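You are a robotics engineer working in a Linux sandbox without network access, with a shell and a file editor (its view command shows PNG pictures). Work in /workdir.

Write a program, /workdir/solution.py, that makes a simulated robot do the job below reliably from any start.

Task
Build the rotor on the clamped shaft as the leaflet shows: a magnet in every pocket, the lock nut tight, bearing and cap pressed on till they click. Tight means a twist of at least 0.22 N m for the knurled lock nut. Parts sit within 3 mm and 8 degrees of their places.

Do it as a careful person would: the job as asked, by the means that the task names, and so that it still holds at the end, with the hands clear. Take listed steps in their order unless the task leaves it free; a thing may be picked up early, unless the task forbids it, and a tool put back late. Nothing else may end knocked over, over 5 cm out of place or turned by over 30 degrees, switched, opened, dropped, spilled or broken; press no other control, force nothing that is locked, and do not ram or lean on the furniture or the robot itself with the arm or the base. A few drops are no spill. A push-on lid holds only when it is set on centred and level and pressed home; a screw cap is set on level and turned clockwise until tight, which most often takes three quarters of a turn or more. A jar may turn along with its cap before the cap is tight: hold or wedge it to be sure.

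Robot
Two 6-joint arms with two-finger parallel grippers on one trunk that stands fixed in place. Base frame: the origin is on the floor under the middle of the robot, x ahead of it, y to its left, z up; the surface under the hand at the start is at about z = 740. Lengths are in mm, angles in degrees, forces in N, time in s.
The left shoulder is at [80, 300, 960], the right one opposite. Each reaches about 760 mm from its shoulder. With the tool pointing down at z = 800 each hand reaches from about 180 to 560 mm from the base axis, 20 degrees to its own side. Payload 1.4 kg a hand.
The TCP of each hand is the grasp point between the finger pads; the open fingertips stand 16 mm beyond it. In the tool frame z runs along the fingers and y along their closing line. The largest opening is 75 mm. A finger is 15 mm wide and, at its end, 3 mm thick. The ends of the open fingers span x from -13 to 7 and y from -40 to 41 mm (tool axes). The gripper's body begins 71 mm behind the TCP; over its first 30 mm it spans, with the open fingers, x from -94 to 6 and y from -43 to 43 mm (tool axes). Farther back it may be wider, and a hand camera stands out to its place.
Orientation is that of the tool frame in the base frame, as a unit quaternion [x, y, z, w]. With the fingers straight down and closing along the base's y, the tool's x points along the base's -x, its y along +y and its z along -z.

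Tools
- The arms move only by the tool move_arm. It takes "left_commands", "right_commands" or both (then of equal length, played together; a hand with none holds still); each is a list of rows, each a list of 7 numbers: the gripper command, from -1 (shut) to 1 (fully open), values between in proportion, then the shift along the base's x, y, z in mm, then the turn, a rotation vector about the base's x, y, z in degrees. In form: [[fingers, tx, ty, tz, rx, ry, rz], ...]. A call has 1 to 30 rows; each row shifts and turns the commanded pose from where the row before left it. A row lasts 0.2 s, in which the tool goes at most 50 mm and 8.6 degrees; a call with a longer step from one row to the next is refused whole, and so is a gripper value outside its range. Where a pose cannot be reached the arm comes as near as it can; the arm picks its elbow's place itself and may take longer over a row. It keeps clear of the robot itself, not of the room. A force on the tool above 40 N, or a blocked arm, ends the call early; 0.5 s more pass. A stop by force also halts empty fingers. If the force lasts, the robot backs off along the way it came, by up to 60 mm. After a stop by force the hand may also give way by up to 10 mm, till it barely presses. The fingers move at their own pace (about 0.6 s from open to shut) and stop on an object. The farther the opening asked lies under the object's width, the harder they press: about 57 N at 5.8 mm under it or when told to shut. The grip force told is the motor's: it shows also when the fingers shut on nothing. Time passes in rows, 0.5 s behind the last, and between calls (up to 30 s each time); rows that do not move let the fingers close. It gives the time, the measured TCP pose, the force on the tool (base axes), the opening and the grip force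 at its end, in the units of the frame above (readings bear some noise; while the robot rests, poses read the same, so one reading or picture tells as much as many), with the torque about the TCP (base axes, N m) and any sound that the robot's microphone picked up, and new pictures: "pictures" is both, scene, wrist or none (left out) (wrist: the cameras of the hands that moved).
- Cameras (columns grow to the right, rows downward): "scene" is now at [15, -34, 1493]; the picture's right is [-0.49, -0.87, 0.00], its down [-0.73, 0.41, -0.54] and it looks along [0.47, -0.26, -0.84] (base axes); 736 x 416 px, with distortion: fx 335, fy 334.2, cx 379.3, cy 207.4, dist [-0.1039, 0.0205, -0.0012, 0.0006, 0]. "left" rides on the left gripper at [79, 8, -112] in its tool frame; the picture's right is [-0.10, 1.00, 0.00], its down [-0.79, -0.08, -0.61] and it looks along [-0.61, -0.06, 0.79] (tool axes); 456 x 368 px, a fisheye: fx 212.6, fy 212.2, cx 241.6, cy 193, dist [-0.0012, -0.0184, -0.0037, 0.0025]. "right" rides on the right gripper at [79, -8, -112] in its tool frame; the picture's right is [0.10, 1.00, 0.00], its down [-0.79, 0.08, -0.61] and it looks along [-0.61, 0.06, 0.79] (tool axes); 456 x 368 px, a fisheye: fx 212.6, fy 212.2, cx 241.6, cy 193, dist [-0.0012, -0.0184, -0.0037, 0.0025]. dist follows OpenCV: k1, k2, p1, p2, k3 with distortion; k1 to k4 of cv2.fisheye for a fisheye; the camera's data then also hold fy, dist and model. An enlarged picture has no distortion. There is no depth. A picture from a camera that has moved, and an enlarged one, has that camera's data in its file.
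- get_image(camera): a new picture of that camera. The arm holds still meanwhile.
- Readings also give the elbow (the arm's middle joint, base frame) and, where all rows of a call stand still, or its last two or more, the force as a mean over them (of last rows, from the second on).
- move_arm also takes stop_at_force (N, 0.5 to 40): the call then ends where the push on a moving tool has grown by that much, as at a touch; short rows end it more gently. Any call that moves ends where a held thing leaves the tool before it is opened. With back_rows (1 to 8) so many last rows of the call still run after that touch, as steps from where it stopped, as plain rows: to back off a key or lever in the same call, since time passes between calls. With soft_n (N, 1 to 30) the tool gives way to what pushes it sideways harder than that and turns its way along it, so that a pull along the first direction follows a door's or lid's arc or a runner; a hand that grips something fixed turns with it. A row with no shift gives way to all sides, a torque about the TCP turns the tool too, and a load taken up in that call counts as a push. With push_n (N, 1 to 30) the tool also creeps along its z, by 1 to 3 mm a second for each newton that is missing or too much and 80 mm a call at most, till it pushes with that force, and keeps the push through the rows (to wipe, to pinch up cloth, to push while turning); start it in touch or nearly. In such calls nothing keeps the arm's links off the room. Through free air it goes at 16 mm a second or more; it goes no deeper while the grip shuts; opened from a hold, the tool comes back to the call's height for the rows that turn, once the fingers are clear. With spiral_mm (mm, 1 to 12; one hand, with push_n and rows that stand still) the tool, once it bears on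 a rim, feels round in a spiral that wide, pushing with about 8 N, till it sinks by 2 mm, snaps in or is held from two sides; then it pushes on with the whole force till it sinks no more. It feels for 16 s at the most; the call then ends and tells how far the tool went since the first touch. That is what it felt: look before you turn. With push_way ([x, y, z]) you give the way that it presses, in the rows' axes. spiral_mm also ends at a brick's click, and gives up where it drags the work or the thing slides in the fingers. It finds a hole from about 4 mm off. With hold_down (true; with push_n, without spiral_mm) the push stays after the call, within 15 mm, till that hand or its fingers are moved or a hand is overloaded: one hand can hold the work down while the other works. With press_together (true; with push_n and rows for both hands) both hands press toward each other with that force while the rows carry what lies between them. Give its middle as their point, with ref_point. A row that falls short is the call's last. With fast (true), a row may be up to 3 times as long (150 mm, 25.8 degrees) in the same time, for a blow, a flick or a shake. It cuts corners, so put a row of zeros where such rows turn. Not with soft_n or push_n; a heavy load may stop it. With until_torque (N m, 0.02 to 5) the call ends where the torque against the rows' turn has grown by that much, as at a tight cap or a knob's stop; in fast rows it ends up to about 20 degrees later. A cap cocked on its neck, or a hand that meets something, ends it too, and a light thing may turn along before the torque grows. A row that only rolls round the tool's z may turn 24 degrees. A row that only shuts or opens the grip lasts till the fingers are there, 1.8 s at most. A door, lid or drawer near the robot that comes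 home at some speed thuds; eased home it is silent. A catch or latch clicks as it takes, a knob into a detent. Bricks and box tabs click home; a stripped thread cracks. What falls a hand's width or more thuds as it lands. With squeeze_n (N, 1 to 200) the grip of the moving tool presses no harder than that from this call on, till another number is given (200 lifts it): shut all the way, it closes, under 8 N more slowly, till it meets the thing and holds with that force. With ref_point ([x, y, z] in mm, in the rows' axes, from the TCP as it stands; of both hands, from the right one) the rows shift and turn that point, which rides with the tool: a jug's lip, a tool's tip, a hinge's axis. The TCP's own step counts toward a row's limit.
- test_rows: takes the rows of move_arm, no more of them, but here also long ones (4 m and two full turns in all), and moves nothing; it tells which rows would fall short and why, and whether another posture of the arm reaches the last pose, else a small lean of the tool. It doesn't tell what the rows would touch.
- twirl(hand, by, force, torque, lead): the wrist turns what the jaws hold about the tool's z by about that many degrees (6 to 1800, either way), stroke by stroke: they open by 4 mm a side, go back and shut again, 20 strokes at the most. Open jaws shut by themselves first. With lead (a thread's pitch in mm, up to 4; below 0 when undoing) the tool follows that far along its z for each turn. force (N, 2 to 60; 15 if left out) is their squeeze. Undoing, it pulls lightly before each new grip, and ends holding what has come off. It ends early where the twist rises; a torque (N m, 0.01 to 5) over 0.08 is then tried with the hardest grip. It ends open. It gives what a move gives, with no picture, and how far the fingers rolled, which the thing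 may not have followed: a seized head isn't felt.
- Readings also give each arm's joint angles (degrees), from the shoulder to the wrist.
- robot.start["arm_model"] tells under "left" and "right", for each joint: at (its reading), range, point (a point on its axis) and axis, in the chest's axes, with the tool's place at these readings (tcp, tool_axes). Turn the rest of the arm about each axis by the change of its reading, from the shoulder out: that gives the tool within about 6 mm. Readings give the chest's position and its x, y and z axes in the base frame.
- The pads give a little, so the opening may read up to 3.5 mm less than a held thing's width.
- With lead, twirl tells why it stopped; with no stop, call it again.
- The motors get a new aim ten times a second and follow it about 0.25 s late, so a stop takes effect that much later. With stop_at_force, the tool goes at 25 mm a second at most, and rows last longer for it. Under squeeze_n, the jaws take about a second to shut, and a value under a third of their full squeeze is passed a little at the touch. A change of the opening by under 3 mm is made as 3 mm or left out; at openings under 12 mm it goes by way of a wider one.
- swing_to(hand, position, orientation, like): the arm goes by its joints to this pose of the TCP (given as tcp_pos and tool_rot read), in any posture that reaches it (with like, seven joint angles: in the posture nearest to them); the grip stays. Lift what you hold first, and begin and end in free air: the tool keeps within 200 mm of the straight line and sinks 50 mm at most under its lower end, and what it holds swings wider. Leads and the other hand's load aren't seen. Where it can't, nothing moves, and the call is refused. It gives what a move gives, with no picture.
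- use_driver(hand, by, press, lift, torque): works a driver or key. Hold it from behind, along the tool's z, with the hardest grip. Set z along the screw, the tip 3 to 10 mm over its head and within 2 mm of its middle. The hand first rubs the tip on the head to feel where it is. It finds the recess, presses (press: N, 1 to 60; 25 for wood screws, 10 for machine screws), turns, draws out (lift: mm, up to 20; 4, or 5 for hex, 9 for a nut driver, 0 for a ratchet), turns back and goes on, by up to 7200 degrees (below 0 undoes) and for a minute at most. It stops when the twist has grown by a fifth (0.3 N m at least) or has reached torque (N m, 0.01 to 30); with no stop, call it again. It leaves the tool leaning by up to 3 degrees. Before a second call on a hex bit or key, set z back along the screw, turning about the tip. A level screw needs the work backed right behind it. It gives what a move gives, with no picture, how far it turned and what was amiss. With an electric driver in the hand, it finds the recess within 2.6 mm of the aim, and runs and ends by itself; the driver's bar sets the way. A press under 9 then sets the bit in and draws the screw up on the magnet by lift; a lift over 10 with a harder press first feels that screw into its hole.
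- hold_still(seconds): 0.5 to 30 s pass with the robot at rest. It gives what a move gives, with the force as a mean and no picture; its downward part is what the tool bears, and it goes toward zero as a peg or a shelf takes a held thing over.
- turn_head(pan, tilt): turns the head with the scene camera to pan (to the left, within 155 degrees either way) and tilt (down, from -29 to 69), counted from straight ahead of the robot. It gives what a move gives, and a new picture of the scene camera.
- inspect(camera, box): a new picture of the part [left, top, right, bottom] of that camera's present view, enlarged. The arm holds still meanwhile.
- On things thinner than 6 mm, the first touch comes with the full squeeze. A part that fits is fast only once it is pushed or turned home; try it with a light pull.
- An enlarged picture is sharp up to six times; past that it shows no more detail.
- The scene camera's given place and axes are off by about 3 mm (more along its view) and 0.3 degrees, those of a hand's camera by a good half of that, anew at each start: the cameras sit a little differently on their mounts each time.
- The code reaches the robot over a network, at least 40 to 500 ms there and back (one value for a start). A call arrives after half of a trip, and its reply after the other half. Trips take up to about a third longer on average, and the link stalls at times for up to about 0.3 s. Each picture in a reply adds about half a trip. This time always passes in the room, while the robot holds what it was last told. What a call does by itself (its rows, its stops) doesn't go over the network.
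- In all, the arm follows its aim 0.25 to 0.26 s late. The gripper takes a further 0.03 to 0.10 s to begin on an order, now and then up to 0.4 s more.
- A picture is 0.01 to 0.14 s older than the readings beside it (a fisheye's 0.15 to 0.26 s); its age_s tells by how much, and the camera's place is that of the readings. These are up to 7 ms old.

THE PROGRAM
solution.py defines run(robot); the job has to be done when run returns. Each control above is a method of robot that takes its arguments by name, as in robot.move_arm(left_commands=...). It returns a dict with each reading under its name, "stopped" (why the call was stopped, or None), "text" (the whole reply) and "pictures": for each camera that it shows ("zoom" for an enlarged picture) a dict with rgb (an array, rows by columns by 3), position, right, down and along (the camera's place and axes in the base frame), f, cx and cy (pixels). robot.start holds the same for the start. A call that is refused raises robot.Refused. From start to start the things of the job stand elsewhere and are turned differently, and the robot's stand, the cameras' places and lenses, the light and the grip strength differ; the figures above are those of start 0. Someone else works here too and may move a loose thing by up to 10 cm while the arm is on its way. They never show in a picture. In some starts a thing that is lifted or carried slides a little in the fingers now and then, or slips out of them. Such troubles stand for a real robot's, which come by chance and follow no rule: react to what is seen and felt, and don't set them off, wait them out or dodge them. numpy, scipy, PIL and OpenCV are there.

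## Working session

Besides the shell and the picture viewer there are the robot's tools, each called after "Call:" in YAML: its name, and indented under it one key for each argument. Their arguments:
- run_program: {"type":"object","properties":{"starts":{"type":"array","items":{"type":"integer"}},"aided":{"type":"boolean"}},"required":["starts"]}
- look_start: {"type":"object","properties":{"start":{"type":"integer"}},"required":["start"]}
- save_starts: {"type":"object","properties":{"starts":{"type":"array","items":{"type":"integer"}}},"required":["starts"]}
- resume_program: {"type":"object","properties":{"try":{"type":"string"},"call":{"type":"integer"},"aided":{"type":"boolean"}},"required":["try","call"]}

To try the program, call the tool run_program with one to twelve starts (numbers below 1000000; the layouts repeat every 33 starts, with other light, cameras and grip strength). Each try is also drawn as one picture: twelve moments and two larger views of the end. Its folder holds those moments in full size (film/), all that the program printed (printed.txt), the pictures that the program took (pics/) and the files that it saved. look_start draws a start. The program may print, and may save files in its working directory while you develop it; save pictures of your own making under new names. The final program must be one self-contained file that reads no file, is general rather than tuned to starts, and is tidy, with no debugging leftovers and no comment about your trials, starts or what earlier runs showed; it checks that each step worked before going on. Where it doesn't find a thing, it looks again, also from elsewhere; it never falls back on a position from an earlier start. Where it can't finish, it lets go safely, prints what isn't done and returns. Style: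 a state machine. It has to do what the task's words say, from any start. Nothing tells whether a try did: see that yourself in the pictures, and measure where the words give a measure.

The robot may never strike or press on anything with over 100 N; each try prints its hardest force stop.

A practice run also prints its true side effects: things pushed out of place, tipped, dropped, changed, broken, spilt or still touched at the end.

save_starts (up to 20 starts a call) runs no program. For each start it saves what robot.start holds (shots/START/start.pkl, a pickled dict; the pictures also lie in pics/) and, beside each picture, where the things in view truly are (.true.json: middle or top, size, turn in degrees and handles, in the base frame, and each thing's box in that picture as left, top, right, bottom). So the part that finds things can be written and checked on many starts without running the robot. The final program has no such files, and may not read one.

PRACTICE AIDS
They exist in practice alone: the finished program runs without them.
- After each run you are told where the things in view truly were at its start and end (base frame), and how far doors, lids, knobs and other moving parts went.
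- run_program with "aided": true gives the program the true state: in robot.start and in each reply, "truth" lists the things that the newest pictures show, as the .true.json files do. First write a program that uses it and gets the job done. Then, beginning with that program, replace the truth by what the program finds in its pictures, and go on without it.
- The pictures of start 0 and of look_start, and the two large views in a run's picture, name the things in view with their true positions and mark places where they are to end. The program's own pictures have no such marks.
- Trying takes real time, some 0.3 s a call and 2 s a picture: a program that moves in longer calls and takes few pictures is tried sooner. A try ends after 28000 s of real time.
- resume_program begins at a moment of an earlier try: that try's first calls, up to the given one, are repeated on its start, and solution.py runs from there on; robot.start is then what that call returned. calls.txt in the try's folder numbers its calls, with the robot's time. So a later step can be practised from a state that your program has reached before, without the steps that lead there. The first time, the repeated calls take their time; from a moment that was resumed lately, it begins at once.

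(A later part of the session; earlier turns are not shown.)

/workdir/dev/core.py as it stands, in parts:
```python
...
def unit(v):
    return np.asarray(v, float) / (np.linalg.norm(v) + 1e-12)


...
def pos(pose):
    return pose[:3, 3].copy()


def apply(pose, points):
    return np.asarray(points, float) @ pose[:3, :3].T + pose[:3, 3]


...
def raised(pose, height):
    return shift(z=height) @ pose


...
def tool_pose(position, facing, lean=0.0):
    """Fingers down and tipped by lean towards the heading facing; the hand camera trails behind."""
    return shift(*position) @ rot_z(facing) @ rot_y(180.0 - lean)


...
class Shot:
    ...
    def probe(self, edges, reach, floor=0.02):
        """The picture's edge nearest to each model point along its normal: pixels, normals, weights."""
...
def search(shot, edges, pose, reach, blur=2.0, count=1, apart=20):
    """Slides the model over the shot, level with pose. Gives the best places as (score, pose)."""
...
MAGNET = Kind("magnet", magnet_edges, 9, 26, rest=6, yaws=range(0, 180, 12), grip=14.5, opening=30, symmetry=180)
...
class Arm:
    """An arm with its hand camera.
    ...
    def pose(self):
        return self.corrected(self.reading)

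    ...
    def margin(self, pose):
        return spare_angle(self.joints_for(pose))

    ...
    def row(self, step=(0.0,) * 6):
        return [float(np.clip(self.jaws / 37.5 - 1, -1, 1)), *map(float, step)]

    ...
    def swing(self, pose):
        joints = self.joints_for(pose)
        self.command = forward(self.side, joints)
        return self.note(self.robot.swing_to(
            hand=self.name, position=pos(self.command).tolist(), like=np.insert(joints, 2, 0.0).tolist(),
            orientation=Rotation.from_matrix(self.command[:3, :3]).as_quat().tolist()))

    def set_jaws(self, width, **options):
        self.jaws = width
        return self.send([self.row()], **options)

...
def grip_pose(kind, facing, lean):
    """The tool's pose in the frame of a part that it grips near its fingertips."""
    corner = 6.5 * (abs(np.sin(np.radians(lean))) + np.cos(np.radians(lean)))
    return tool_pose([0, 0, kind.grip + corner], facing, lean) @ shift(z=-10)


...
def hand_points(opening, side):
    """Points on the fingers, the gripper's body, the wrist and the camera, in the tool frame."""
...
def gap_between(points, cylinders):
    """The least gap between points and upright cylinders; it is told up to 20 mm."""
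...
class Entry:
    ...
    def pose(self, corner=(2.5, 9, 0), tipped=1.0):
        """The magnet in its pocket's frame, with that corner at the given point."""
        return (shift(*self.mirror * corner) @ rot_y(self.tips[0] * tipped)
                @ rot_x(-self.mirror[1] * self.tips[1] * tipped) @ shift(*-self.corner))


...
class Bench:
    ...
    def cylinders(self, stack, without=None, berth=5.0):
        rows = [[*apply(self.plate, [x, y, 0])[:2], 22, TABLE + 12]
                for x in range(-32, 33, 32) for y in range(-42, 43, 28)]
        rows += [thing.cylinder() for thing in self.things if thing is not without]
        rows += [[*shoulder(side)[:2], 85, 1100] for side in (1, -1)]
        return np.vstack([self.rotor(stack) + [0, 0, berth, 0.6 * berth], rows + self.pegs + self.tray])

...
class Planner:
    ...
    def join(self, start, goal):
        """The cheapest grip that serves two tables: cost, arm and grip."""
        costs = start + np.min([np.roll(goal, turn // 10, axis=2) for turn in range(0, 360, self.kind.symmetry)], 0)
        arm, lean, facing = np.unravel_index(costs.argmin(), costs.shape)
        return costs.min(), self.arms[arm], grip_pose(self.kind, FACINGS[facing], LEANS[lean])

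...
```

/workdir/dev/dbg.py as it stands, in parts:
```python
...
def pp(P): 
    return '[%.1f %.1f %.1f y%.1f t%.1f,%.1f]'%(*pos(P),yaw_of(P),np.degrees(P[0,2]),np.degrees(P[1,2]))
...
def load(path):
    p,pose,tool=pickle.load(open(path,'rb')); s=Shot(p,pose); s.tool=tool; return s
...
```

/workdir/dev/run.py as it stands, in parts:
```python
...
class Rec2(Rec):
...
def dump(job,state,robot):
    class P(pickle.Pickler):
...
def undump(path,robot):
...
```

```bash
cd /workdir/dev; sed -n 140,226p ../src/p5_arm.py; grep -n "def tool_pose" -A8 ../src/p1_geometry.py; grep -n "JOINT_LOW\|JOINT_HIGH\|def shoulder" -A1 ../src/p1_geometry.py | head -20; cat > t_10b.py <<'E'
from run import *
import sys
from core import *
class R: Refused=Exception
job,state=undump('/workdir/runs/057_start10/st/547.pkl',R())
arm=job.arms[0]; b=job.bench
for t in b.things:
    if t.kind is MAGNET and t.pose[0,3]<220:
        print(pp(t.pose))
        for f in (0,90,180,270):
            s=''
            for l in range(-60,61,10):
                T=t.pose@grip_pose(MAGNET,f,l); m=min(arm.margin(T),arm.margin(raised(T,40)))
                hp=hand_points(MAGNET.opening,1); P=apply(T,hp)
                g=gap_between(P,b.cylinders(75,t)); hi=P[P[:,2]>880]
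                s+=' %d:%s'%(l,'-' if m<2 else 'm%d/g%d/x%d'%(m,g,hi[:,0].min() if len(hi) else 999))
            print(' ',f,s)
E
python t_10b.py | cut -c1-260
```

```text
                    break
            if short > 7:
                raise Setback("something is in the way of the %s hand" % self.name)

    def lift(self, height, speed=40.0):
        """Goes straight up, allowing for the friction of the joints that turn back."""
        pose = self.pose()
        goal = self.within_reach(raised(pose, height))
        goal = raised(pose, height) if goal is None else goal
        lead = 0.7 * np.tanh((self.joints_for(goal) - self.joints_for(pose)) / (0.015 * height))
        self.move(goal, lead=lead, speed=speed)

    def relax(self):
        """Takes the strain out of the joints."""
        self.sag[:] = 0
        self.move(self.pose())

    def route(self, start, end):
        """Poses on the way by the joints, kept from dipping under the straight line."""
        first, last = self.joints_for(start), self.joints_for(end)
        poses = []
        for part in np.linspace(0, 1, 2 + int(np.abs(last - first).max() / 7))[1:]:
            pose = self.corrected(forward(self.side, first + part * (last - first)))
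            lifted = raised(pose, max(0.0, start[2, 3] + part * (end[2, 3] - start[2, 3]) - pose[2, 3]))
            poses.append(lifted if self.margin(lifted) > 0 else pose)
        return poses

    def travel(self, pose):
        return self.move(*self.route(self.pose(), pose), speed=200.0)

    def tipped(self, pose, tips, will_do):
        """The pose, tipped towards or away from the shoulder as little as it takes; or None."""
        axis = unit(np.cross(pos(pose) - shoulder(self.side), UP))
        poses = (nudge(pose, np.r_[0, 0, 0, tip * axis]) for tip in sorted(tips, key=abs))
        return next(filter(will_do, poses), None)

    def within_reach(self, pose):
        return self.tipped(pose, range(-32, 49, 4), lambda other: self.margin(other) > 1)

    def column(self, pose, step=25.0):
        """Poses from just over this one up to the height of travel."""
        rise = max(TRAVEL_HEIGHT - pose[2, 3], 10.0)
        count = int(np.ceil(rise / step))
        return [self.within_reach(raised(pose, rise * (k + 1) / count)) for k in range(count)]

    def radial(self, point):
        return heading(np.asarray(point) - shoulder(self.side))

    def calibrate(self, plate):
        """Looks at the plate in several postures. Tells whether the views agree."""
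        middle, good = apply(plate, [0, 0, 10]), 0
        for turn, lean in [(0, 5), (-60, 15), (-35, 0), (0, 28), (35, 0), (70, 15)]:
            views = [shift(*rot_z(self.radial(middle))[:3, 0] * -back)
                     @ tool_pose(middle + 185 * UP, self.radial(middle) + turn, lean) @ shift(50.0)
                     for back in range(0, 400, 15)]
            view = next((view for view in views if self.margin(view) > 4), None)
            if view is None:
                continue
            self.travel(view)
            first = not self.sightings
            shot = self.look_at(middle, 125 if first else 90)
            match = find_plate(shot, plate, 70 if first else 35, (-8, -4, 0, 4, 8), [15, 15, 15, 5, 5, 5])
            if match.share > 0.65:
                self.add_sighting(shot, match.pose, plate)
                good += 1
        return good >= 3

    def swing(self, pose):
        joints = self.joints_for(pose)
        self.command = forward(self.side, joints)
        return self.note(self.robot.swing_to(
            hand=self.name, position=pos(self.command).tolist(), like=np.insert(joints, 2, 0.0).tolist(),
            orientation=Rotation.from_matrix(self.command[:3, :3]).as_quat().tolist()))

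    def set_jaws(self, width, **options):
        self.jaws = width
        return self.send([self.row()], **options)

    def holds(self, width):
        """Whether the jaws stand as they do when shut on a thing this wide."""
        return abs(self.width + 1 - width) < min(3.0, 0.4 * width)

    def parking(self):
        """A pose beside the robot, out of the head's view."""
        return tool_pose([130, 560 * self.side, 960], 75 * self.side)


110:def tool_pose(position, facing, lean=0.0):
111-    """Fingers down and tipped by lean towards the heading facing; the hand camera trails behind."""
112-    return shift(*position) @ rot_z(facing) @ rot_y(180.0 - lean)
113-
114-
115-# ---------------------------------------------------------------- kinematics
116-
117-UPPER_ARM, FOREARM, FOREARM_BEND, WRIST = 264.0, 252.25, -13.76, 74.0
118-FLANGE_TO_TCP = shift(44.0, 0.0, 166.2)
119:JOINT_LOW = np.array([-148.0, -88.0, 26.0, -86.0, 4.0, -116.0])
120:JOINT_HIGH = np.array([173.0, 118.0, 173.0, 85.5, 176.0, 116.0])
121-
--
123:def shoulder(side):
124-    return np.array([60.0, 300.0 * side, 960.0])
--
129:    return float(np.minimum(joints - JOINT_LOW + [0, 0, straighter, 0, 0, 0], JOINT_HIGH - joints).min())
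130-
[217.2 309.9 746.1 y24.0 t-0.0,0.0]
  0  -60:m4/g-21/x257 -50:m12/g-7/x236 -40:m20/g0/x212 -30:m27/g5/x186 -20:m35/g7/x161 -10:m31/g-7/x137 0:m22/g-28/x115 10:m13/g-43/x129 20:m4/g-51/x114 30:- 40:- 50:- 60:-
  90  -60:m33/g-21/x86 -50:m27/g-5/x84 -40:m22/g4/x78 -30:m17/g5/x89 -20:m13/g7/x102 -10:m11/g7/x118 0:m11/g7/x135 10:m10/g7/x144 20:- 30:- 40:- 50:- 60:-
  180  -60:- -50:- -40:- -30:- -20:- -10:- 0:- 10:- 20:- 30:- 40:- 50:- 60:-
  270  -60:m19/g2/x233 -50:m26/g5/x224 -40:m32/g7/x213 -30:m35/g7/x202 -20:m28/g7/x187 -10:m22/g7/x179 0:m17/g7/x170 10:m13/g7/x153 20:m11/g7/x136 30:m11/g6/x120 40:m12/g6/x106 50:- 60:-
[198.8 351.9 746.0 y23.8 t-0.0,0.0]
  0  -60:m4/g-21/x238 -50:m12/g-7/x218 -40:m20/g-1/x194 -30:m28/g5/x168 -20:m35/g7/x143 -10:m30/g-14/x119 0:m20/g-38/x97 10:m11/g-58/x110 20:m2/g-75/x95 30:- 40:- 50:- 60:-
  90  -60:m29/g-21/x68 -50:m35/g-5/x66 -40:m31/g4/x60 -30:m25/g4/x71 -20:m19/g7/x84 -10:m15/g7/x99 0:m12/g7/x116 10:m11/g7/x125 20:m13/g6/x135 30:m2/g6/x142 40:- 50:- 60:-
  180  -60:- -50:- -40:- -30:- -20:- -10:- 0:- 10:- 20:- 30:- 40:- 50:- 60:-
  270  -60:m27/g-3/x214 -50:m34/g0/x205 -40:m32/g5/x195 -30:m26/g5/x183 -20:m20/g7/x169 -10:m16/g7/x160 0:m12/g7/x152 10:m11/g6/x134 20:m12/g6/x117 30:m6/g6/x102 40:- 50:- 60:-
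[180.2 396.3 746.0 y24.0 t-0.0,0.0]
  0  -60:m4/g-21/x220 -50:m11/g-8/x199 -40:m19/g0/x175 -30:m27/g4/x149 -20:m35/g7/x124 -10:m31/g-5/x100 0:m22/g-26/x78 10:m13/g-42/x92 20:m4/g-50/x77 30:- 40:- 50:- 60:-
  90  -60:m19/g-4/x49 -50:m27/g0/x46 -40:m33/g5/x41 -30:m34/g5/x52 -20:m27/g7/x65 -10:m21/g7/x80 0:m16/g6/x98 10:m13/g6/x107 20:m11/g6/x117 30:m12/g6/x124 40:m7/g6/x132 50:- 60:-
  180  -60:- -50:- -40:- -30:- -20:- -10:- 0:- 10:- 20:- 30:- 40:- 50:- 60:-
  270  -60:m35/g-20/x196 -50:m29/g-5/x187 -40:m23/g4/x176 -30:m18/g4/x165 -20:m14/g7/x150 -10:m11/g7/x142 0:m11/g6/x133 10:m13/g6/x116 20:m2/g6/x99 30:- 40:- 50:- 60:-
[161.5 438.3 745.9 y24.0 t-0.0,0.0]
  0  -60:m2/g-19/x201 -50:m11/g-8/x180 -40:m19/g4/x156 -30:m27/g7/x131 -20:m35/g7/x105 -10:m34/g7/x81 0:m25/g6/x60 10:m17/g-1/x73 20:m9/g-16/x58 30:m2/g-43/x22 40:- 50:- 60:-
  90  -60:m11/g0/x30 -50:m19/g5/x28 -40:m26/g7/x23 -30:m33/g7/x33 -20:m36/g7/x46 -10:m29/g7/x62 0:m22/g6/x79 10:m17/g6/x88 20:m13/g6/x98 30:m10/g6/x105 40:m9/g6/x114 50:m11/g4/x122 60:-
  180  -60:m4/g-47/x-53 -50:- -40:- -30:- -20:- -10:- 0:- 10:- 20:- 30:- 40:- 50:- 60:-
  270  -60:m26/g-21/x177 -50:m20/g-5/x168 -40:m16/g4/x157 -30:m12/g5/x146 -20:m10/g7/x132 -10:m10/g7/x123 0:m9/g6/x114 10:- 20:- 30:- 40:- 50:- 60:-
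```

```bash
cd /workdir; cat > solution.py <<'E'
import sys; sys.path.insert(0,'/workdir/dev')
from core import *
import re,pickle
def run(robot):
    arm=Arm(robot,1); out=[]; f=open('probe.txt','w')
    for facing in (24,-66,0,-90,-45):
      for lean in (-50,-40,-30,-20,0):
        T=tool_pose([330,400,860],facing,lean)
        try: arm.swing(T)
        except Exception as e: f.write('%d %d noswing\n'%(facing,lean)); continue
        line='%d %d:'%(facing,lean)
        for y in (300,350,400,440):
          for z in (778,815):
            rows=[arm.row([0,y-400,0,0,0,0]),arm.row([-30,0,z-860,0,0,0])]+[arm.row([-7,0,0,0,0,0])]*28
            t=robot.test_rows(left_commands=rows)['text']
            out.append((facing,lean,y,z,t))
    pickle.dump(out,open('probe.pkl','wb'))
    print(out[0][-1][:600]); print(out[9][-1][:600])
E
```

```text
(no output)
```

Call:
run_program:
  starts: [10]

```text
start 10: the program ran to its end; ended at 58 s after 193 calls; force stops 0; side effects: none; picture: runs/058_start10/film.png
truly, at the start (base frame, mm): balance disc middle [653.0, 262.0, 759.0], turned -44.0 degrees; rotor core middle [580.0, 215.0, 758.0], turned -132.0 degrees; magnet block middle [200.0, 355.0, 759.0], turned -66.0 degrees; magnet block middle [219.0, 313.0, 759.0], turned -66.0 degrees; magnet block middle [213.0, 462.0, 759.0], turned -66.0 degrees; magnet block middle [231.0, 420.0, 759.0], turned -66.0 degrees; balance disc middle [721.0, 196.0, 759.0], turned -44.0 degrees; rotor core middle [454.0, 120.0, 753.0], turned 85.0 degrees; magnet block middle [250.0, 378.0, 759.0], turned -66.0 degrees; magnet block middle [269.0, 336.0, 759.0], turned -66.0 degrees; magnet block middle [263.0, 484.0, 759.0], turned -66.0 degrees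; magnet block middle [282.0, 442.0, 759.0], turned -66.0 degrees; magnet block middle [300.0, 400.0, 759.0], turned -66.0 degrees; magnet block middle [319.0, 358.0, 759.0], turned -66.0 degrees; knurled lock nut middle [541.0, 395.0, 746.0], turned -25.0 degrees; red-sealed bearing middle [350.0, 244.0, 744.0], turned -97.0 degrees
truly, at the end (base frame, mm): balance disc middle [653.0, 262.0, 759.0], turned -44.0 degrees; rotor core middle [580.0, 215.0, 758.0], turned -132.0 degrees; magnet block middle [200.0, 355.0, 759.0], turned -66.0 degrees; magnet block middle [219.0, 313.0, 759.0], turned -66.0 degrees; magnet block middle [213.0, 462.0, 759.0], turned -66.0 degrees; magnet block middle [231.0, 420.0, 759.0], turned -66.0 degrees; balance disc middle [721.0, 196.0, 759.0], turned -44.0 degrees; rotor core middle [454.0, 120.0, 753.0], turned 85.0 degrees; magnet block middle [250.0, 378.0, 759.0], turned -66.0 degrees; magnet block middle [269.0, 336.0, 759.0], turned -66.0 degrees; magnet block middle [263.0, 484.0, 759.0], turned -66.0 degrees; magnet block middle [282.0, 442.0, 759.0], turned -66.0 degrees; magnet block middle [300.0, 400.0, 759.0], turned -66.0 degrees; magnet block middle [319.0, 358.0, 759.0], turned -66.0 degrees; knurled lock nut middle [541.0, 395.0, 746.0], turned -25.0 degrees; red-sealed bearing middle [350.0, 244.0, 744.0], turned -97.0 degrees
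left hand would fall short: row 20, 21, 22, 23, 24, 25, 26, 27, 28, 29, 30 (row 20: the arm would meet the robot's body; short by 7.0 mm and 0.0 degrees; no clear posture reaches the last pose from here)
left hand would fall short: row 18, 19, 20, 21, 22, 23, 24, 25, 26, 27, 28, 29, 30 (row 18: the arm would meet the robot's body; short by 3.0 mm and 0.0 degrees; no clear posture reaches the last pose from here)
```

```bash
cd /workdir/dev; cat ../runs/058_start10/probe.txt; cat > t_pr.py <<'E'
from core import *
import pickle,re,collections
out=pickle.load(open('/workdir/runs/058_start10/probe.pkl','rb'))
D=collections.defaultdict(str); why=collections.Counter()
for f,l,y,z,t in out:
    m=re.search(r'\(row (\d+): ([^;]*); short by ([\d.]+)',t)
    if not m: D[f,l]+=' %d/%d:free'%(y,z); continue
    x=300-7*(int(m[1])-2)+float(m[3]); why[m[2]]+=1
    D[f,l]+=' %d/%d:%d%s'%(y,z,x,'' if 'body' in m[2] else '*')
for k,v in D.items(): print(k,v)
print(why)
E
python t_pr.py
```

```text
24 -50 noswing
24 -40 noswing
0 -50 noswing
0 -40 noswing
(24, -30)  300/778:181 300/815:193 350/778:181 350/815:195 400/778:149 400/815:194 440/778:148 440/815:163
(24, -20)  300/778:184 300/815:191 350/778:184 350/815:193 400/778:162 400/815:192 440/778:150 440/815:161
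(24, 0)  300/778:195 300/815:219 350/778:195 350/815:218 400/778:186 400/815:185 440/778:168 440/815:155
(-66, -50)  300/778:207 300/815:209 350/778:206 350/815:208 400/778:206 400/815:208 440/778:206 440/815:206
(-66, -40)  300/778:209 300/815:209 350/778:210 350/815:209 400/778:210 400/815:209 440/778:210 440/815:209
(-66, -30)  300/778:212 300/815:211 350/778:213 350/815:211 400/778:213 400/815:211 440/778:213 440/815:211
(-66, -20)  300/778:217 300/815:213 350/778:217 350/815:214 400/778:217 400/815:214 440/778:217 440/815:214
(-66, 0)  300/778:225 300/815:219 350/778:224 350/815:220 400/778:224 400/815:220 440/778:224 440/815:220
(0, -30)  300/778:164 300/815:179 350/778:163 350/815:177 400/778:163 400/815:177 440/778:163 440/815:177
(0, -20)  300/778:171 300/815:184 350/778:165 350/815:176 400/778:165 400/815:176 440/778:165 440/815:176
(0, 0)  300/778:203 300/815:227 350/778:189 350/815:185 400/778:172 400/815:172 440/778:172 440/815:172
(-90, -50)  300/778:227 300/815:227 350/778:227 350/815:227 400/778:227 400/815:227 440/778:227 440/815:227
(-90, -40)  300/778:227 300/815:227 350/778:227 350/815:227 400/778:227 400/815:227 440/778:227 440/815:227
(-90, -30)  300/778:227 300/815:227 350/778:227 350/815:227 400/778:227 400/815:227 440/778:227 440/815:227
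(-90, -20)  300/778:227 300/815:227 350/778:227 350/815:227 400/778:227 400/815:227 440/778:227 440/815:227
(-90, 0)  300/778:227 300/815:222 350/778:227 350/815:221 400/778:227 400/815:221 440/778:238* 440/815:238*
(-45, -50)  300/778:342* 300/815:342* 350/778:192 350/815:205 400/778:192 400/815:205 440/778:192 440/815:205
(-45, -40)  300/778:193 300/815:204 350/778:195 350/815:204 400/778:195 400/815:204 440/778:195 440/815:204
(-45, -30)  300/778:196 300/815:203 350/778:196 350/815:203 400/778:196 400/815:203 440/778:196 440/815:203
(-45, -20)  300/778:201 300/815:202 350/778:200 350/815:202 400/778:200 400/815:202 440/778:200 440/815:202
(-45, 0)  300/778:213 300/815:209 350/778:213 350/815:209 400/778:213 400/815:209 440/778:213 440/815:209
Counter({"the arm would meet the robot's body": 164, 'joint 6 at its end (1 is at the shoulder)': 2, 'joint 4 at its end (1 is at the shoulder)': 2})
```

```bash
cd /workdir; cat > solution.py <<'E'
import sys; sys.path.insert(0,'/workdir/dev')
from core import *
import re,pickle
def run(robot):
    arm=Arm(robot,1); f=open('probe.txt','w')
    def probe(T0,start,step,n=28):
        d=np.array(start)-pos(T0)
        rows=[arm.row([0,d[1],0,0,0,0]),arm.row([d[0],0,d[2],0,0,0])]+[arm.row([*step,0,0,0])]*n
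        t=robot.test_rows(left_commands=rows)['text']
        m=re.search(r'\(row (\d+): ([^;]*); short by ([\d.]+)',t)
        if not m: return 'free'
        p=np.array(start)+np.array(step)*(int(m[1])-2)-unit(np.array(step,float))*float(m[3])
        return '%s%s'%(p.round().astype(int).tolist(),'' if 'body' in m[2] and int(m[1])>2 else '*'+m[1])
    for jaws in (30,12):
      for facing,lean in ((0,-30),(0,0),(24,-30),(24,-20),(-66,-30),(-66,-10),(-90,0)):
        T=tool_pose([330,400,860],facing,lean); arm.swing(T); arm.set_jaws(jaws)
        f.write('j%d f%d l%d x: '%(jaws,facing,lean)+' '.join(probe(T,[260,y,z],[-7,0,0]) for y,z in ((396,765),(396,778),(396,790),(396,815),(440,778),(440,790),(440,815)))+'\n')
        if facing in (0,-90):
            f.write('   y: '+' '.join(probe(T,[x,540,z],[0,-7,0]) for x,z in ((140,778),(140,815),(150,850)))+'\n')
            f.write('   z: '+' '.join(probe(T,[x,y,960],[0,0,-7]) for x,y in ((150,420),(140,420)))+'\n')
E
```

```text
(no output)
```

Call:
run_program:
  starts: [10]

```text
start 10: the program ran to its end; ended at 56 s after 156 calls; force stops 0; side effects: none; picture: runs/059_start10/film.png
truly, at the start (base frame, mm): balance disc middle [653.0, 262.0, 759.0], turned -44.0 degrees; rotor core middle [580.0, 215.0, 758.0], turned -132.0 degrees; magnet block middle [200.0, 355.0, 759.0], turned -66.0 degrees; magnet block middle [219.0, 313.0, 759.0], turned -66.0 degrees; magnet block middle [213.0, 462.0, 759.0], turned -66.0 degrees; magnet block middle [231.0, 420.0, 759.0], turned -66.0 degrees; balance disc middle [721.0, 196.0, 759.0], turned -44.0 degrees; rotor core middle [454.0, 120.0, 753.0], turned 85.0 degrees; magnet block middle [250.0, 378.0, 759.0], turned -66.0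 degrees; magnet block middle [269.0, 336.0, 759.0], turned -66.0 degrees; magnet block middle [263.0, 484.0, 759.0], turned -66.0 degrees; magnet block middle [282.0, 442.0, 759.0], turned -66.0 degrees; magnet block middle [300.0, 400.0, 759.0], turned -66.0 degrees; magnet block middle [319.0, 358.0, 759.0], turned -66.0 degrees; knurled lock nut middle [541.0, 395.0, 746.0], turned -25.0 degrees; red-sealed bearing middle [350.0, 244.0, 744.0], turned -97.0 degrees
truly, at the end (base frame, mm): balance disc middle [653.0, 262.0, 759.0], turned -44.0 degrees; rotor core middle [580.0, 215.0, 758.0], turned -132.0 degrees; magnet block middle [200.0, 355.0, 759.0], turned -66.0 degrees; magnet block middle [219.0, 313.0, 759.0], turned -66.0 degrees; magnet block middle [213.0, 462.0, 759.0], turned -66.0 degrees; magnet block middle [231.0, 420.0, 759.0], turned -66.0 degrees; balance disc middle [721.0, 196.0, 759.0], turned -44.0 degrees; rotor core middle [454.0, 120.0, 753.0], turned 85.0 degrees; magnet block middle [250.0, 378.0, 759.0], turned -66.0 degrees; magnet block middle [269.0, 336.0, 759.0], turned -66.0 degrees; magnet block middle [263.0, 484.0, 759.0], turned -66.0 degrees; magnet block middle [282.0, 442.0, 759.0], turned -66.0 degrees; magnet block middle [300.0, 400.0, 759.0], turned -66.0 degrees; magnet block middle [319.0, 358.0, 759.0], turned -66.0 degrees; knurled lock nut middle [541.0, 395.0, 746.0], turned -25.0 degrees; red-sealed bearing middle [350.0, 244.0, 744.0], turned -97.0 degrees
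```

```bash
cd /workdir; cat runs/059_start10/probe.txt | tr -d ','; grep -h -o '"name": "[^"]*"' -r shots/*/pics/*.true.json | sort | uniq -c
```

```text
j30 f0 l-30 x: [155 396 765] [164 396 778] [170 396 790] [179 396 815] [164 440 778] [170 440 790] [179 440 815]
   y: [140 572 778]*1 [140 572 815]*1 [150 572 850]*1
   z: [150 420 877] [140 420 877]
j30 f0 l0 x: [175 396 765] [171 396 778] [171 396 790] [171 396 815] [171 440 778] [171 440 790] [171 440 815]
   y: [140 474 778] [140 469 815] [150 456 850]
   z: [150 420 875] [140 420 875]
j30 f24 l-30 x: [169 396 765] [172 396 778] [178 396 790] [184 396 815] [156 440 778] [163 440 790] [171 440 815]
j30 f24 l-20 x: [172 396 765] [175 396 778] [178 396 790] [181 396 815] [160 440 778] [163 440 790] [169 440 815]
j30 f-66 l-30 x: [192 396 765] [192 396 778] [192 396 790] [190 396 815] [192 440 778] [192 440 790] [190 440 815]
j30 f-66 l-10 x: [199 396 765] [199 396 778] [200 396 790] [196 396 815] [199 440 778] [200 440 790] [196 440 815]
j30 f-90 l0 x: [207 396 765] [207 396 778] [205 396 790] [200 396 815] [237 440 778]*6 [238 440 790]*6 [238 440 815]*6
   y: [140 598 778]*1 [140 598 815]*1 [150 598 850]*1
   z: [150 420 1013]*2 [140 420 1026]*2
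j12 f0 l-30 x: [155 396 765] [164 396 778] [170 396 790] [179 396 815] [163 440 778] [170 440 790] [178 440 815]
   y: [140 572 778]*1 [140 572 815]*1 [150 572 850]*1
   z: [150 420 877] [140 420 877]
j12 f0 l0 x: [175 396 765] [171 396 778] [171 396 790] [171 396 815] [171 440 778] [171 440 790] [171 440 815]
   y: [140 472 778] [140 461 815] [150 448 850]
   z: [150 420 875] [140 420 875]
j12 f24 l-30 x: [165 396 765] [169 396 778] [174 396 790] [180 396 815] [160 440 778] [166 440 790] [175 440 815]
j12 f24 l-20 x: [169 396 765] [171 396 778] [174 396 790] [179 396 815] [162 440 778] [166 440 790] [173 440 815]
j12 f-66 l-30 x: [184 396 765] [184 396 778] [183 396 790] [181 396 815] [184 440 778] [183 440 790] [181 440 815]
j12 f-66 l-10 x: [192 396 765] [192 396 778] [191 396 790] [187 396 815] [192 440 778] [191 440 790] [187 440 815]
j12 f-90 l0 x: [207 396 765] [207 396 778] [196 396 790] [190 396 815] [237 440 778]*6 [238 440 790]*6 [238 440 815]*6
   y: [140 598 778]*1 [140 598 815]*1 [150 598 850]*1
   z: [150 420 1013]*2 [140 420 1026]*2
    120 "name": "balance disc"
      3 "name": "knurled lock nut"
    714 "name": "magnet block"
      3 "name": "red-sealed bearing"
    120 "name": "rotor core"
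```

```bash
cd /workdir; cat src/p4_head.py; grep -n "tray" -i src/p3_parts.py; ls runs/057_start10/sh | head -30 | tr '\n' ' '
```

```text
# --------------------------------------------------------------- head camera

TRUNK_HIDES = 220.0  # the head cannot see the bench nearer than this


class Head:
    """The scene camera. Its enlarged pictures are redrawn as if it looked straight down."""

    def __init__(self, robot):
        self.robot = robot
        self.picture = self.view = self.covered = self.beyond = None

    def aim(self, pan=0.0, tilt=60.0):
        self.picture = self.robot.turn_head(pan=pan, tilt=tilt)["pictures"]["scene"]

    def zoom(self, points):
        """An enlarged shot that takes in the given points."""
        height, width = self.picture["rgb"].shape[:2]
        at = lens_pixels(self.picture, apply(inv(camera_pose(self.picture)), points))
        low = np.clip(at.min(0), 0, [width - 12, height - 12])
        high = np.clip(at.max(0), low + 12, [width, height])
        picture = self.robot.inspect(camera="scene", box=[*map(float, low), *map(float, high)])["pictures"]["zoom"]
        return Shot(picture, camera_pose(picture))

    def close_up(self, point, radius):
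        corners = [[x, y, z] for x in (-radius, radius) for y in (-radius, radius) for z in (-5, 5)]
        return self.zoom(np.asarray(point) + corners)

    def overview(self, xs=(130, 830), ys=(-780, 720), tiles=(3, 3)):
        """The bench from above, one pixel a millimetre."""
        eye = pos(camera_pose(self.picture))
        pose = make_pose([[0, -1, 0], [-1, 0, 0], [0, 0, -1]], eye)
        y, x = np.meshgrid(np.arange(ys[1], ys[0], -1.0), np.arange(xs[1], xs[0], -1.0))
        ground = np.stack([x, y, np.full_like(x, TABLE + 10)], -1)
        rgb = np.zeros((*x.shape, 3), np.uint8)
        for rows in np.array_split(np.arange(x.shape[0]), tiles[0]):
            for columns in np.array_split(np.arange(x.shape[1]), tiles[1]):
                tile = np.s_[rows[0]:rows[-1] + 1, columns[0]:columns[-1] + 1]
                points = ground[tile].reshape(-1, 3)
                shot = self.zoom(points[::97])
                at = shot.pixels(points).reshape(len(rows), len(columns), 2).astype(np.float32)
                rgb[tile] = cv2.remap(shot.rgb, at[..., 0], at[..., 1], cv2.INTER_LINEAR,
                                      borderMode=cv2.BORDER_REPLICATE)
        return Shot({"rgb": rgb, "f": eye[2] - TABLE - 10, "cx": ys[1] - eye[1], "cy": xs[1] - eye[0]}, pose)

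    def survey(self):
        """Takes a new overview, and marks what lies beyond the bench's free top: floor, trunk and leaflet."""
        self.view = self.overview()
        green = np.clip(100 * cv2.medianBlur(self.view.channels[..., GREEN], 5) + 50, 0, 255).astype(np.uint8)
        other = cv2.threshold(green, 0, 1, cv2.THRESH_BINARY_INV | cv2.THRESH_OTSU)[1]
        self.covered = cv2.morphologyEx(other, cv2.MORPH_OPEN, disk(3)) > 0
        other = cv2.morphologyEx(other, cv2.MORPH_CLOSE, disk(8))
        labels = cv2.connectedComponents(cv2.morphologyEx(other, cv2.MORPH_OPEN, disk(36)))[1]
        rim = np.r_[labels[0], labels[:, 0], labels[:, -1]]
        self.beyond = np.isin(labels, rim[rim > 0])

    def is_beyond(self, point):
        x, y = self.view.pixels(point)[0].astype(int)
        return not self.view.inside(np.array([[x, y]]))[0] or bool(self.beyond[y, x])

    def scan(self, kind, count):
        """The likeliest places of a kind of part in the overview, as (score, pose)."""
        found = []
        for x in np.arange(220, 830, 175):
            for y in np.arange(-690, 700, 175):
                poses = [upright([x, y, TABLE + kind.rest], yaw) for yaw in kind.yaws]
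                found += candidates(self.view, kind, poses, 90, 1.5, min(count, 8))
        found = [(score - 0.3 * (kind is not TRAY and self.is_beyond(pos(pose))), pose) for score, pose in found]
        return strongest(found, 1.6 * kind.radius)[:count]

    def find_tray(self, last=None):
        """The tray's pose. One that has been seen before is looked for near that place."""
        if last is None:
            _, pose = self.scan(TRAY, 1)[0]
        else:
            edges = tray_outline(self.view.eye(last))
            found = [search(self.view, edges, last @ rot_z(turn), 110, 1.5)[0] for turn in range(-24, 25, 3)]
            score, pose = search(self.view, edges, last, 6, 1.5)[0]
            _, pose = max(found + [(score + 0.12, pose)], key=lambda item: item[0])
        pose = fit(self.view, tray_outline(self.view.eye(pose)), pose, [5, 5, 0.1, 0.1, 0.1, 5]).pose
        corners = apply(pose, [[x, y, 10] for x in (-85, 85) for y in (-110, 110)])
        corners[:, 0] = np.maximum(corners[:, 0], TRUNK_HIDES)
        self.beyond = cv2.fillConvexPoly(np.uint8(self.beyond), cv2.convexHull(np.int32(self.view.pixels(corners))), 0) > 0
        return pose

    def find_magnets(self, tray):
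        """The magnets that stand in the tray's channels. Slots that the robot's trunk hides count as filled."""
        magnets = []
        for half in (TRAY_SLOTS[TRAY_SLOTS[:, 1] < 0], TRAY_SLOTS[TRAY_SLOTS[:, 1] > 0]):
            shot = self.zoom(apply(tray, np.vstack([half + [x, y, 20] for x in (-25, 25) for y in (-30, 30)])))
            for slot in half:
                guess = tray @ shift(*slot) @ shift(z=MAGNET.rest)
                _, pose = candidates(shot, MAGNET, [guess], 8, 1.5)[0]
                match = refit(shot, MAGNET, pose, [3, 3, 0.3, 0.3, 0.3, 1])
                if darkness(shot, match.pose) > 0.2 and match.share > 0.25:
                    magnets.append(match.pose)
                elif MAGNET.corners(guess)[:, 0].min() < TRUNK_HIDES:
                    magnets.append(guess)
        return magnets

    def still_sees(self, kind, pose):
        shot = self.close_up(kind.middle(pose), kind.radius + 25)
        match = refit_fallen(shot, kind, slide_fallen(shot, kind, pose, 8)[1], [3, 3, 3, 2, 2, 2])
        note("still", kind.name, match.share, inv(pose) @ match.pose)
        return match.share > 0.5

    def find_plate(self):
        best = None
        for _, collar in self.scan(COLLAR, 3):
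            match = find_plate(self.close_up(pos(collar), 95), collar, 8, PLATE.yaws, [5, 5, 0.3, 0.1, 0.1, 5])
            if best is None or match.share > best.share:
                best = match
        return best


6:TRAY_SLOTS = np.array([[x, y, 0.0] for x in (-55, 0, 55) for y in (-69, -23, 23, 69)])
86:    """What the fingers, or else the tray's walls, leave in sight of a glossy magnet that stands."""
100:def tray_outline(eye):
104:def tray_edges(eye):
105:    slots = [shift(*slot) @ shift(z=6) for slot in TRAY_SLOTS]
107:    return np.vstack([tray_outline(eye), magnets[magnets[:, 2] > 16][::2]])
152:TRAY = Kind("tray", tray_edges, 67, 14, yaws=range(0, 180, 4))
0058_lead0.jpg 0058_lead0.pk 0058_lead1.jpg 0058_lead1.pk 0064_lead0.jpg 0064_lead0.pk 0064_lead1.jpg 0064_lead1.pk 0070_lead0.jpg 0070_lead0.pk 0070_lead1.jpg 0070_lead1.pk 0076_lead0.jpg 0076_lead0.pk 0076_lead1.jpg 0076_lead1.pk 0082_behind.jpg 0082_behind.pk 0088_lead0.jpg 0088_lead0.pk 0088_lead1.jpg 0088_lead1.pk 0095_lead0.jpg 0095_lead0.pk 0095_lead1.jpg 0095_lead1.pk 0098_see.jpg 0098_see.pk 0113_overview.jpg 0113_overview.pk 
```

```bash
cd /workdir; sed -n 80,108p src/p3_parts.py; grep -n "def darkness" -A12 src/p3_parts.py; python - <<'E'
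import cv2,numpy as np
d='runs/057_start10/sh/'
ov=cv2.imread(d+'0113_overview.jpg'); 
c=ov[830-360:830-130,720-520:720-270]; c=cv2.resize(c,(456,420),interpolation=cv2.INTER_CUBIC); c=np.pad(c,((0,36),(0,0),(0,0)))
ims=[c]+[cv2.resize(cv2.imread(d+n+'.jpg'),(456,456)) for n in ('0058_lead0','0058_lead1')]
ims2=[cv2.resize(cv2.imread(d+n+'.jpg'),(456,456)) for n in ('0098_see','0157_lead0','0064_lead1')]
cv2.imwrite('/tmp/a.png',np.vstack([np.hstack(ims),np.hstack(ims2)]))
E
```

```text
    steep = np.abs(sight[:, 2:]) > np.abs((sight * out)[:, :2].sum(1, keepdims=True))
    edges[:, :3] -= 0.7 * np.abs(out[:, 2:]) * out * np.where(steep, UP, 1 - UP)
    return edges


def magnet_edges(eye, held=False):
    """What the fingers, or else the tray's walls, leave in sight of a glossy magnet that stands."""
    edges = magnet_outline(eye, BRIGHT, 0.15)
    across = np.abs(edges[:, 3:5] @ unit(eye[:2])) + np.abs(edges[:, 5]) < 0.5
    if held:
        edges[across, 9:] = ANY, 0
        return edges[across | (edges[:, 2] < 13)]
    if abs(eye[0]) > 0.15 * np.linalg.norm(eye):
        return edges[edges[:, 2] >= 8]
    way = np.sign(eye[1])
    edges[across & (edges[:, 2] > 13), 10] = 0
    return np.vstack([edges[across | (edges[:, 2] >= 8)],
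                      line([-2, 9 * way, 25.3], [2, 9 * way, 25.3], [0, way, 0], BRIGHT, -1)])


def tray_outline(eye):
    return box_outline([67, 93.5, 7], eye, GREEN, 12.0)


def tray_edges(eye):
    slots = [shift(*slot) @ shift(z=6) for slot in TRAY_SLOTS]
    magnets = np.vstack([placed(slot, box_outline([2.5, 9, 13], eye - pos(slot), BRIGHT, 6.0)) for slot in slots])
    return np.vstack([tray_outline(eye), magnets[magnets[:, 2] > 16][::2]])

204:def darkness(shot, magnet):
205-    """How much darker the upper part of a standing magnet shows than what lies around it."""
206-    inner = shot.sample(apply(magnet, [[0, y, z] for y in (-5, 0, 5) for z in (18, 21, 24)]))[:, BRIGHT]
207-    return np.median(shot.sample(apply(magnet, ring(20, 8, ANY, 0)[:, :3]))[:, BRIGHT]) - np.percentile(inner, 80)
208-
209-
210-def find_part(shot, kind, guess, reach, rise=3.0):
211-    """Finds a part that rests within reach of guess, level or tilted over an edge."""
212-    def near(pose):
213-        turns = (-8, 0, 8) if kind is MAGNET else kind.yaws
214-        return candidates(shot, kind, [pose @ rot_z(turn) for turn in turns], reach, 2.5)[0][1]
215-
216-    match = refit(shot, kind, near(kind.squared(guess, 45)), [5, 5, rise, 0.5, 0.5, 5])
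```

View /tmp/a.png

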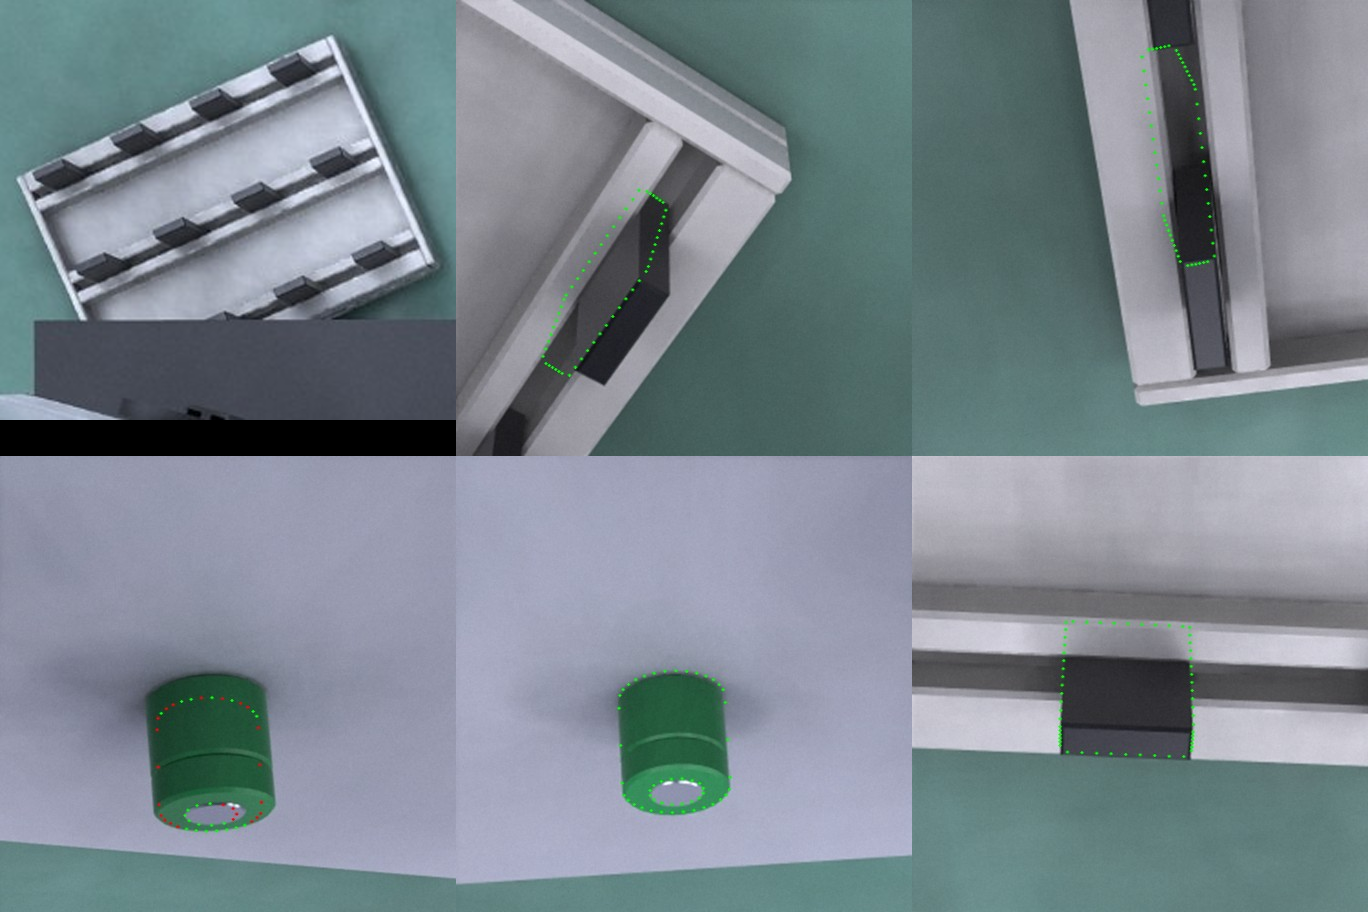

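```bash
cd /workdir; sed -n 208,332p src/p3_parts.py; cat dev/ed.py
```

```text
def find_part(shot, kind, guess, reach, rise=3.0):
    """Finds a part that rests within reach of guess, level or tilted over an edge."""
    def near(pose):
        turns = (-8, 0, 8) if kind is MAGNET else kind.yaws
        return candidates(shot, kind, [pose @ rot_z(turn) for turn in turns], reach, 2.5)[0][1]

    match = refit(shot, kind, near(kind.squared(guess, 45)), [5, 5, rise, 0.5, 0.5, 5])
    starts = [near(guess)] if tilt_of(guess) > 3.5 else []
    if kind not in (DISC, MAGNET):
        starts.append(match.pose)
        if match.share < 0.8:
            starts += [near(match.pose @ rot_z(way) @ rot_y(11) @ rot_z(-way)) for way in range(0, 360, 60)]
    for start in starts:
        tilted = refit(shot, kind, refit(shot, kind, start, [5, 5, rise, 4, 4, 5]).pose, [2, 2, rise / 3, 2, 2, 2])
        if tilt_of(tilted.pose) > 3.5 and tilted.share >= match.share:
            match = tilted
    if kind is CORE:
        match.pose = turned_to_mark(shot, match.pose)
    return match


def stances(kind):
    """Turns of a part that cover the ways in which it can come to rest."""
    if kind is MAGNET:
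        square = [np.eye(4), rot_x(90), rot_y(90)]
        slanted = [turn for angle in (30, 60) for turn in (rot_x(angle), rot_y(angle), rot_x(angle) @ rot_y(90))]
        return [rot_z(yaw) @ turn for yaw in range(0, 360, 15) for turn in slanted + square * (yaw < 180)]
    tilts = [(0, 360), (14, 45), (28, 30), (90, 20)] + [(180, 360)] * (kind is CAP)
    return [rot_z(way) @ rot_y(tilt) @ rot_z(yaw)
            for tilt, step in tilts for way in range(0, 360, step) for yaw in kind.yaws]


def fallen_edges(kind, eye):
    """A part's edges as seen from any side. Only the cap looks different from below."""
    if kind is MAGNET:
        return magnet_outline(eye, PALE)
    turn = np.eye(4) if eye[2] > kind.height / 2 else kind.flipped(np.eye(4))
    edges = kind.edges(apply(turn, eye))
    if kind is CAP:
        end = ring(4, 15, BRIGHT, -1, 16) if eye[2] > kind.height / 2 else ring(3.2, 15, BRIGHT, 1, 16)
        edges = np.vstack([edges[edges[:, 2] < 15], end])
    return placed(turn, edges)


def slide_fallen(shot, kind, pose, reach):
    blur = max(1.5, round(0.9 * shot.scale(pos(pose))) / 2)
    return search(shot, fallen_edges(kind, shot.eye(pose)), pose, reach * shot.scale(pos(pose)), blur)[0]


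def stands_out(shot, kind, pose):
    """For each point of a magnet's outline, whether it is dark just inside it and paler outside it."""
    edges = placed(pose, fallen_edges(kind, shot.eye(pose)))
    if kind is not MAGNET:
        return np.ones(len(edges), bool)
    at, normal = shot.project(edges)
    inner, outer = (shot.sample_at(at + way * shot.scale(pos(pose)) * normal)[:, PALE] for way in (-1.3, 1.8))
    return inner < np.minimum(outer - 0.15, np.percentile(shot.channels[::16, ::16, PALE], 70) - 0.45)


def refit_fallen(shot, kind, prior, sigma):
    pose = prior
    for _ in range(2):
        edges = fallen_edges(kind, shot.eye(pose))
        match = refit(shot, kind, pose, sigma, prior, edges)
        pose = match.pose
    return Match(pose, min(match.share, 0.1 + stands_out(shot, kind, pose).mean()))


def reconciled(shots, kind, poses):
    """The last of the poses, moved to where the lines of sight to all of them meet; and by how much they miss."""
    middles = [kind.middle(pose) for pose in poses]
    rays = [unit(middle - pos(shot.pose)) for shot, middle in zip(shots, middles)]
    weights = [np.eye(3) - 0.97 * np.outer(ray, ray) for ray in rays]
    point = np.linalg.solve(sum(weights), sum(weight @ middle for weight, middle in zip(weights, middles)))
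    miss = max(np.linalg.norm(np.cross(ray, point - middle)) for ray, middle in zip(rays, middles))
    return shift(*point - middles[-1]) @ poses[-1], miss


def find_fallen(shots, kind, middle, reach):
    """Matches for a part that lies anyhow near a point and is seen from several sides."""
    found, matches = [], []
    for turn in stances(kind):
        start = shift(*middle) @ turn @ shift(z=-kind.height / 2)
        scores, poses = zip(*(slide_fallen(shot, kind, start, reach) for shot in shots))
        pose, miss = reconciled(shots, kind, poses)
        contrast = [stands_out(shot, kind, seen).mean() for shot, seen in zip(shots, poses)]
        found.append((np.mean(scores) + 0.5 * np.mean(contrast) - 0.04 * max(0.0, miss - 2), pose))
    for _, pose in sorted(found, key=lambda item: -item[0])[:12]:
        for sigma in ([3, 3, 3, 6, 6, 6], [2, 2, 2, 1.5, 1.5, 1.5]):
            fits = []
            for shot in shots:
                fits.append(refit_fallen(shot, kind, slide_fallen(shot, kind, pose, 5)[1], sigma))
                pose = fits[-1].pose
            pose, miss = reconciled(shots, kind, [match.pose for match in fits])
        share = np.prod([match.share for match in fits]) ** (1 / len(fits))
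        matches.append(Match(pose, share - 0.03 * max(0.0, miss - 3)))
    return matches


def disk(radius):
    return cv2.getStructuringElement(cv2.MORPH_ELLIPSE, (2 * radius + 1, 2 * radius + 1))


def patches(shot, kind, hulls, ignored=False):
    """Points on the bench where a shot shows a patch of a part's tint that none of the hulls explains."""
    level = TABLE + 8
    shrink = 1 / shot.scale(shot.on_level([shot.width / 2, shot.height / 2], level))
    tone = np.where(ignored, np.float32(-9), shot.channels[..., kind.tint[0]] * kind.tint[1])
    tone = cv2.resize(tone, None, fx=shrink, fy=shrink, interpolation=cv2.INTER_AREA)
    wide, narrow = (cv2.morphologyEx(cv2.GaussianBlur(tone, (0, 0), 1.0), cv2.MORPH_CLOSE, disk(radius))
                    for radius in (int(kind.radius) + 10, 3))
    strength = (wide - narrow) * (tone > -4)
    for hull in hulls:
        cv2.fillConvexPoly(strength, cv2.convexHull(np.int32(shot.pixels(hull) * shrink)), 0)
    strength = cv2.GaussianBlur(cv2.erode(strength, disk(3)), (0, 0), 3.0)
    points = []
    while len(points) < 4 and strength.max() > 0.15:
        y, x = np.unravel_index(strength.argmax(), strength.shape)
        points.append(shot.on_level([x / shrink, y / shrink], level))
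        cv2.circle(strength, (int(x), int(y)), int(kind.radius) + 12, 0, -1)
    return points


class F:
    def __init__(s,p): s.p='/workdir/src/'+[f for f in __import__('os').listdir('/workdir/src') if f.startswith(p)][0]; s.t=open(s.p).read()
    def r(s,a,b):
        assert s.t.count(a)==1,(s.t.count(a),a); s.t=s.t.replace(a,b); return s.w()
    def b(s,a,z,new):
        assert s.t.count(a)==1,(s.t.count(a),a); i=s.t.index(a); j=s.t.index(z,i+len(a)) if z else len(s.t); s.t=s.t[:i]+new+s.t[j:]; return s.w()
    def w(s): open(s.p,'w').write(s.t); return s
```

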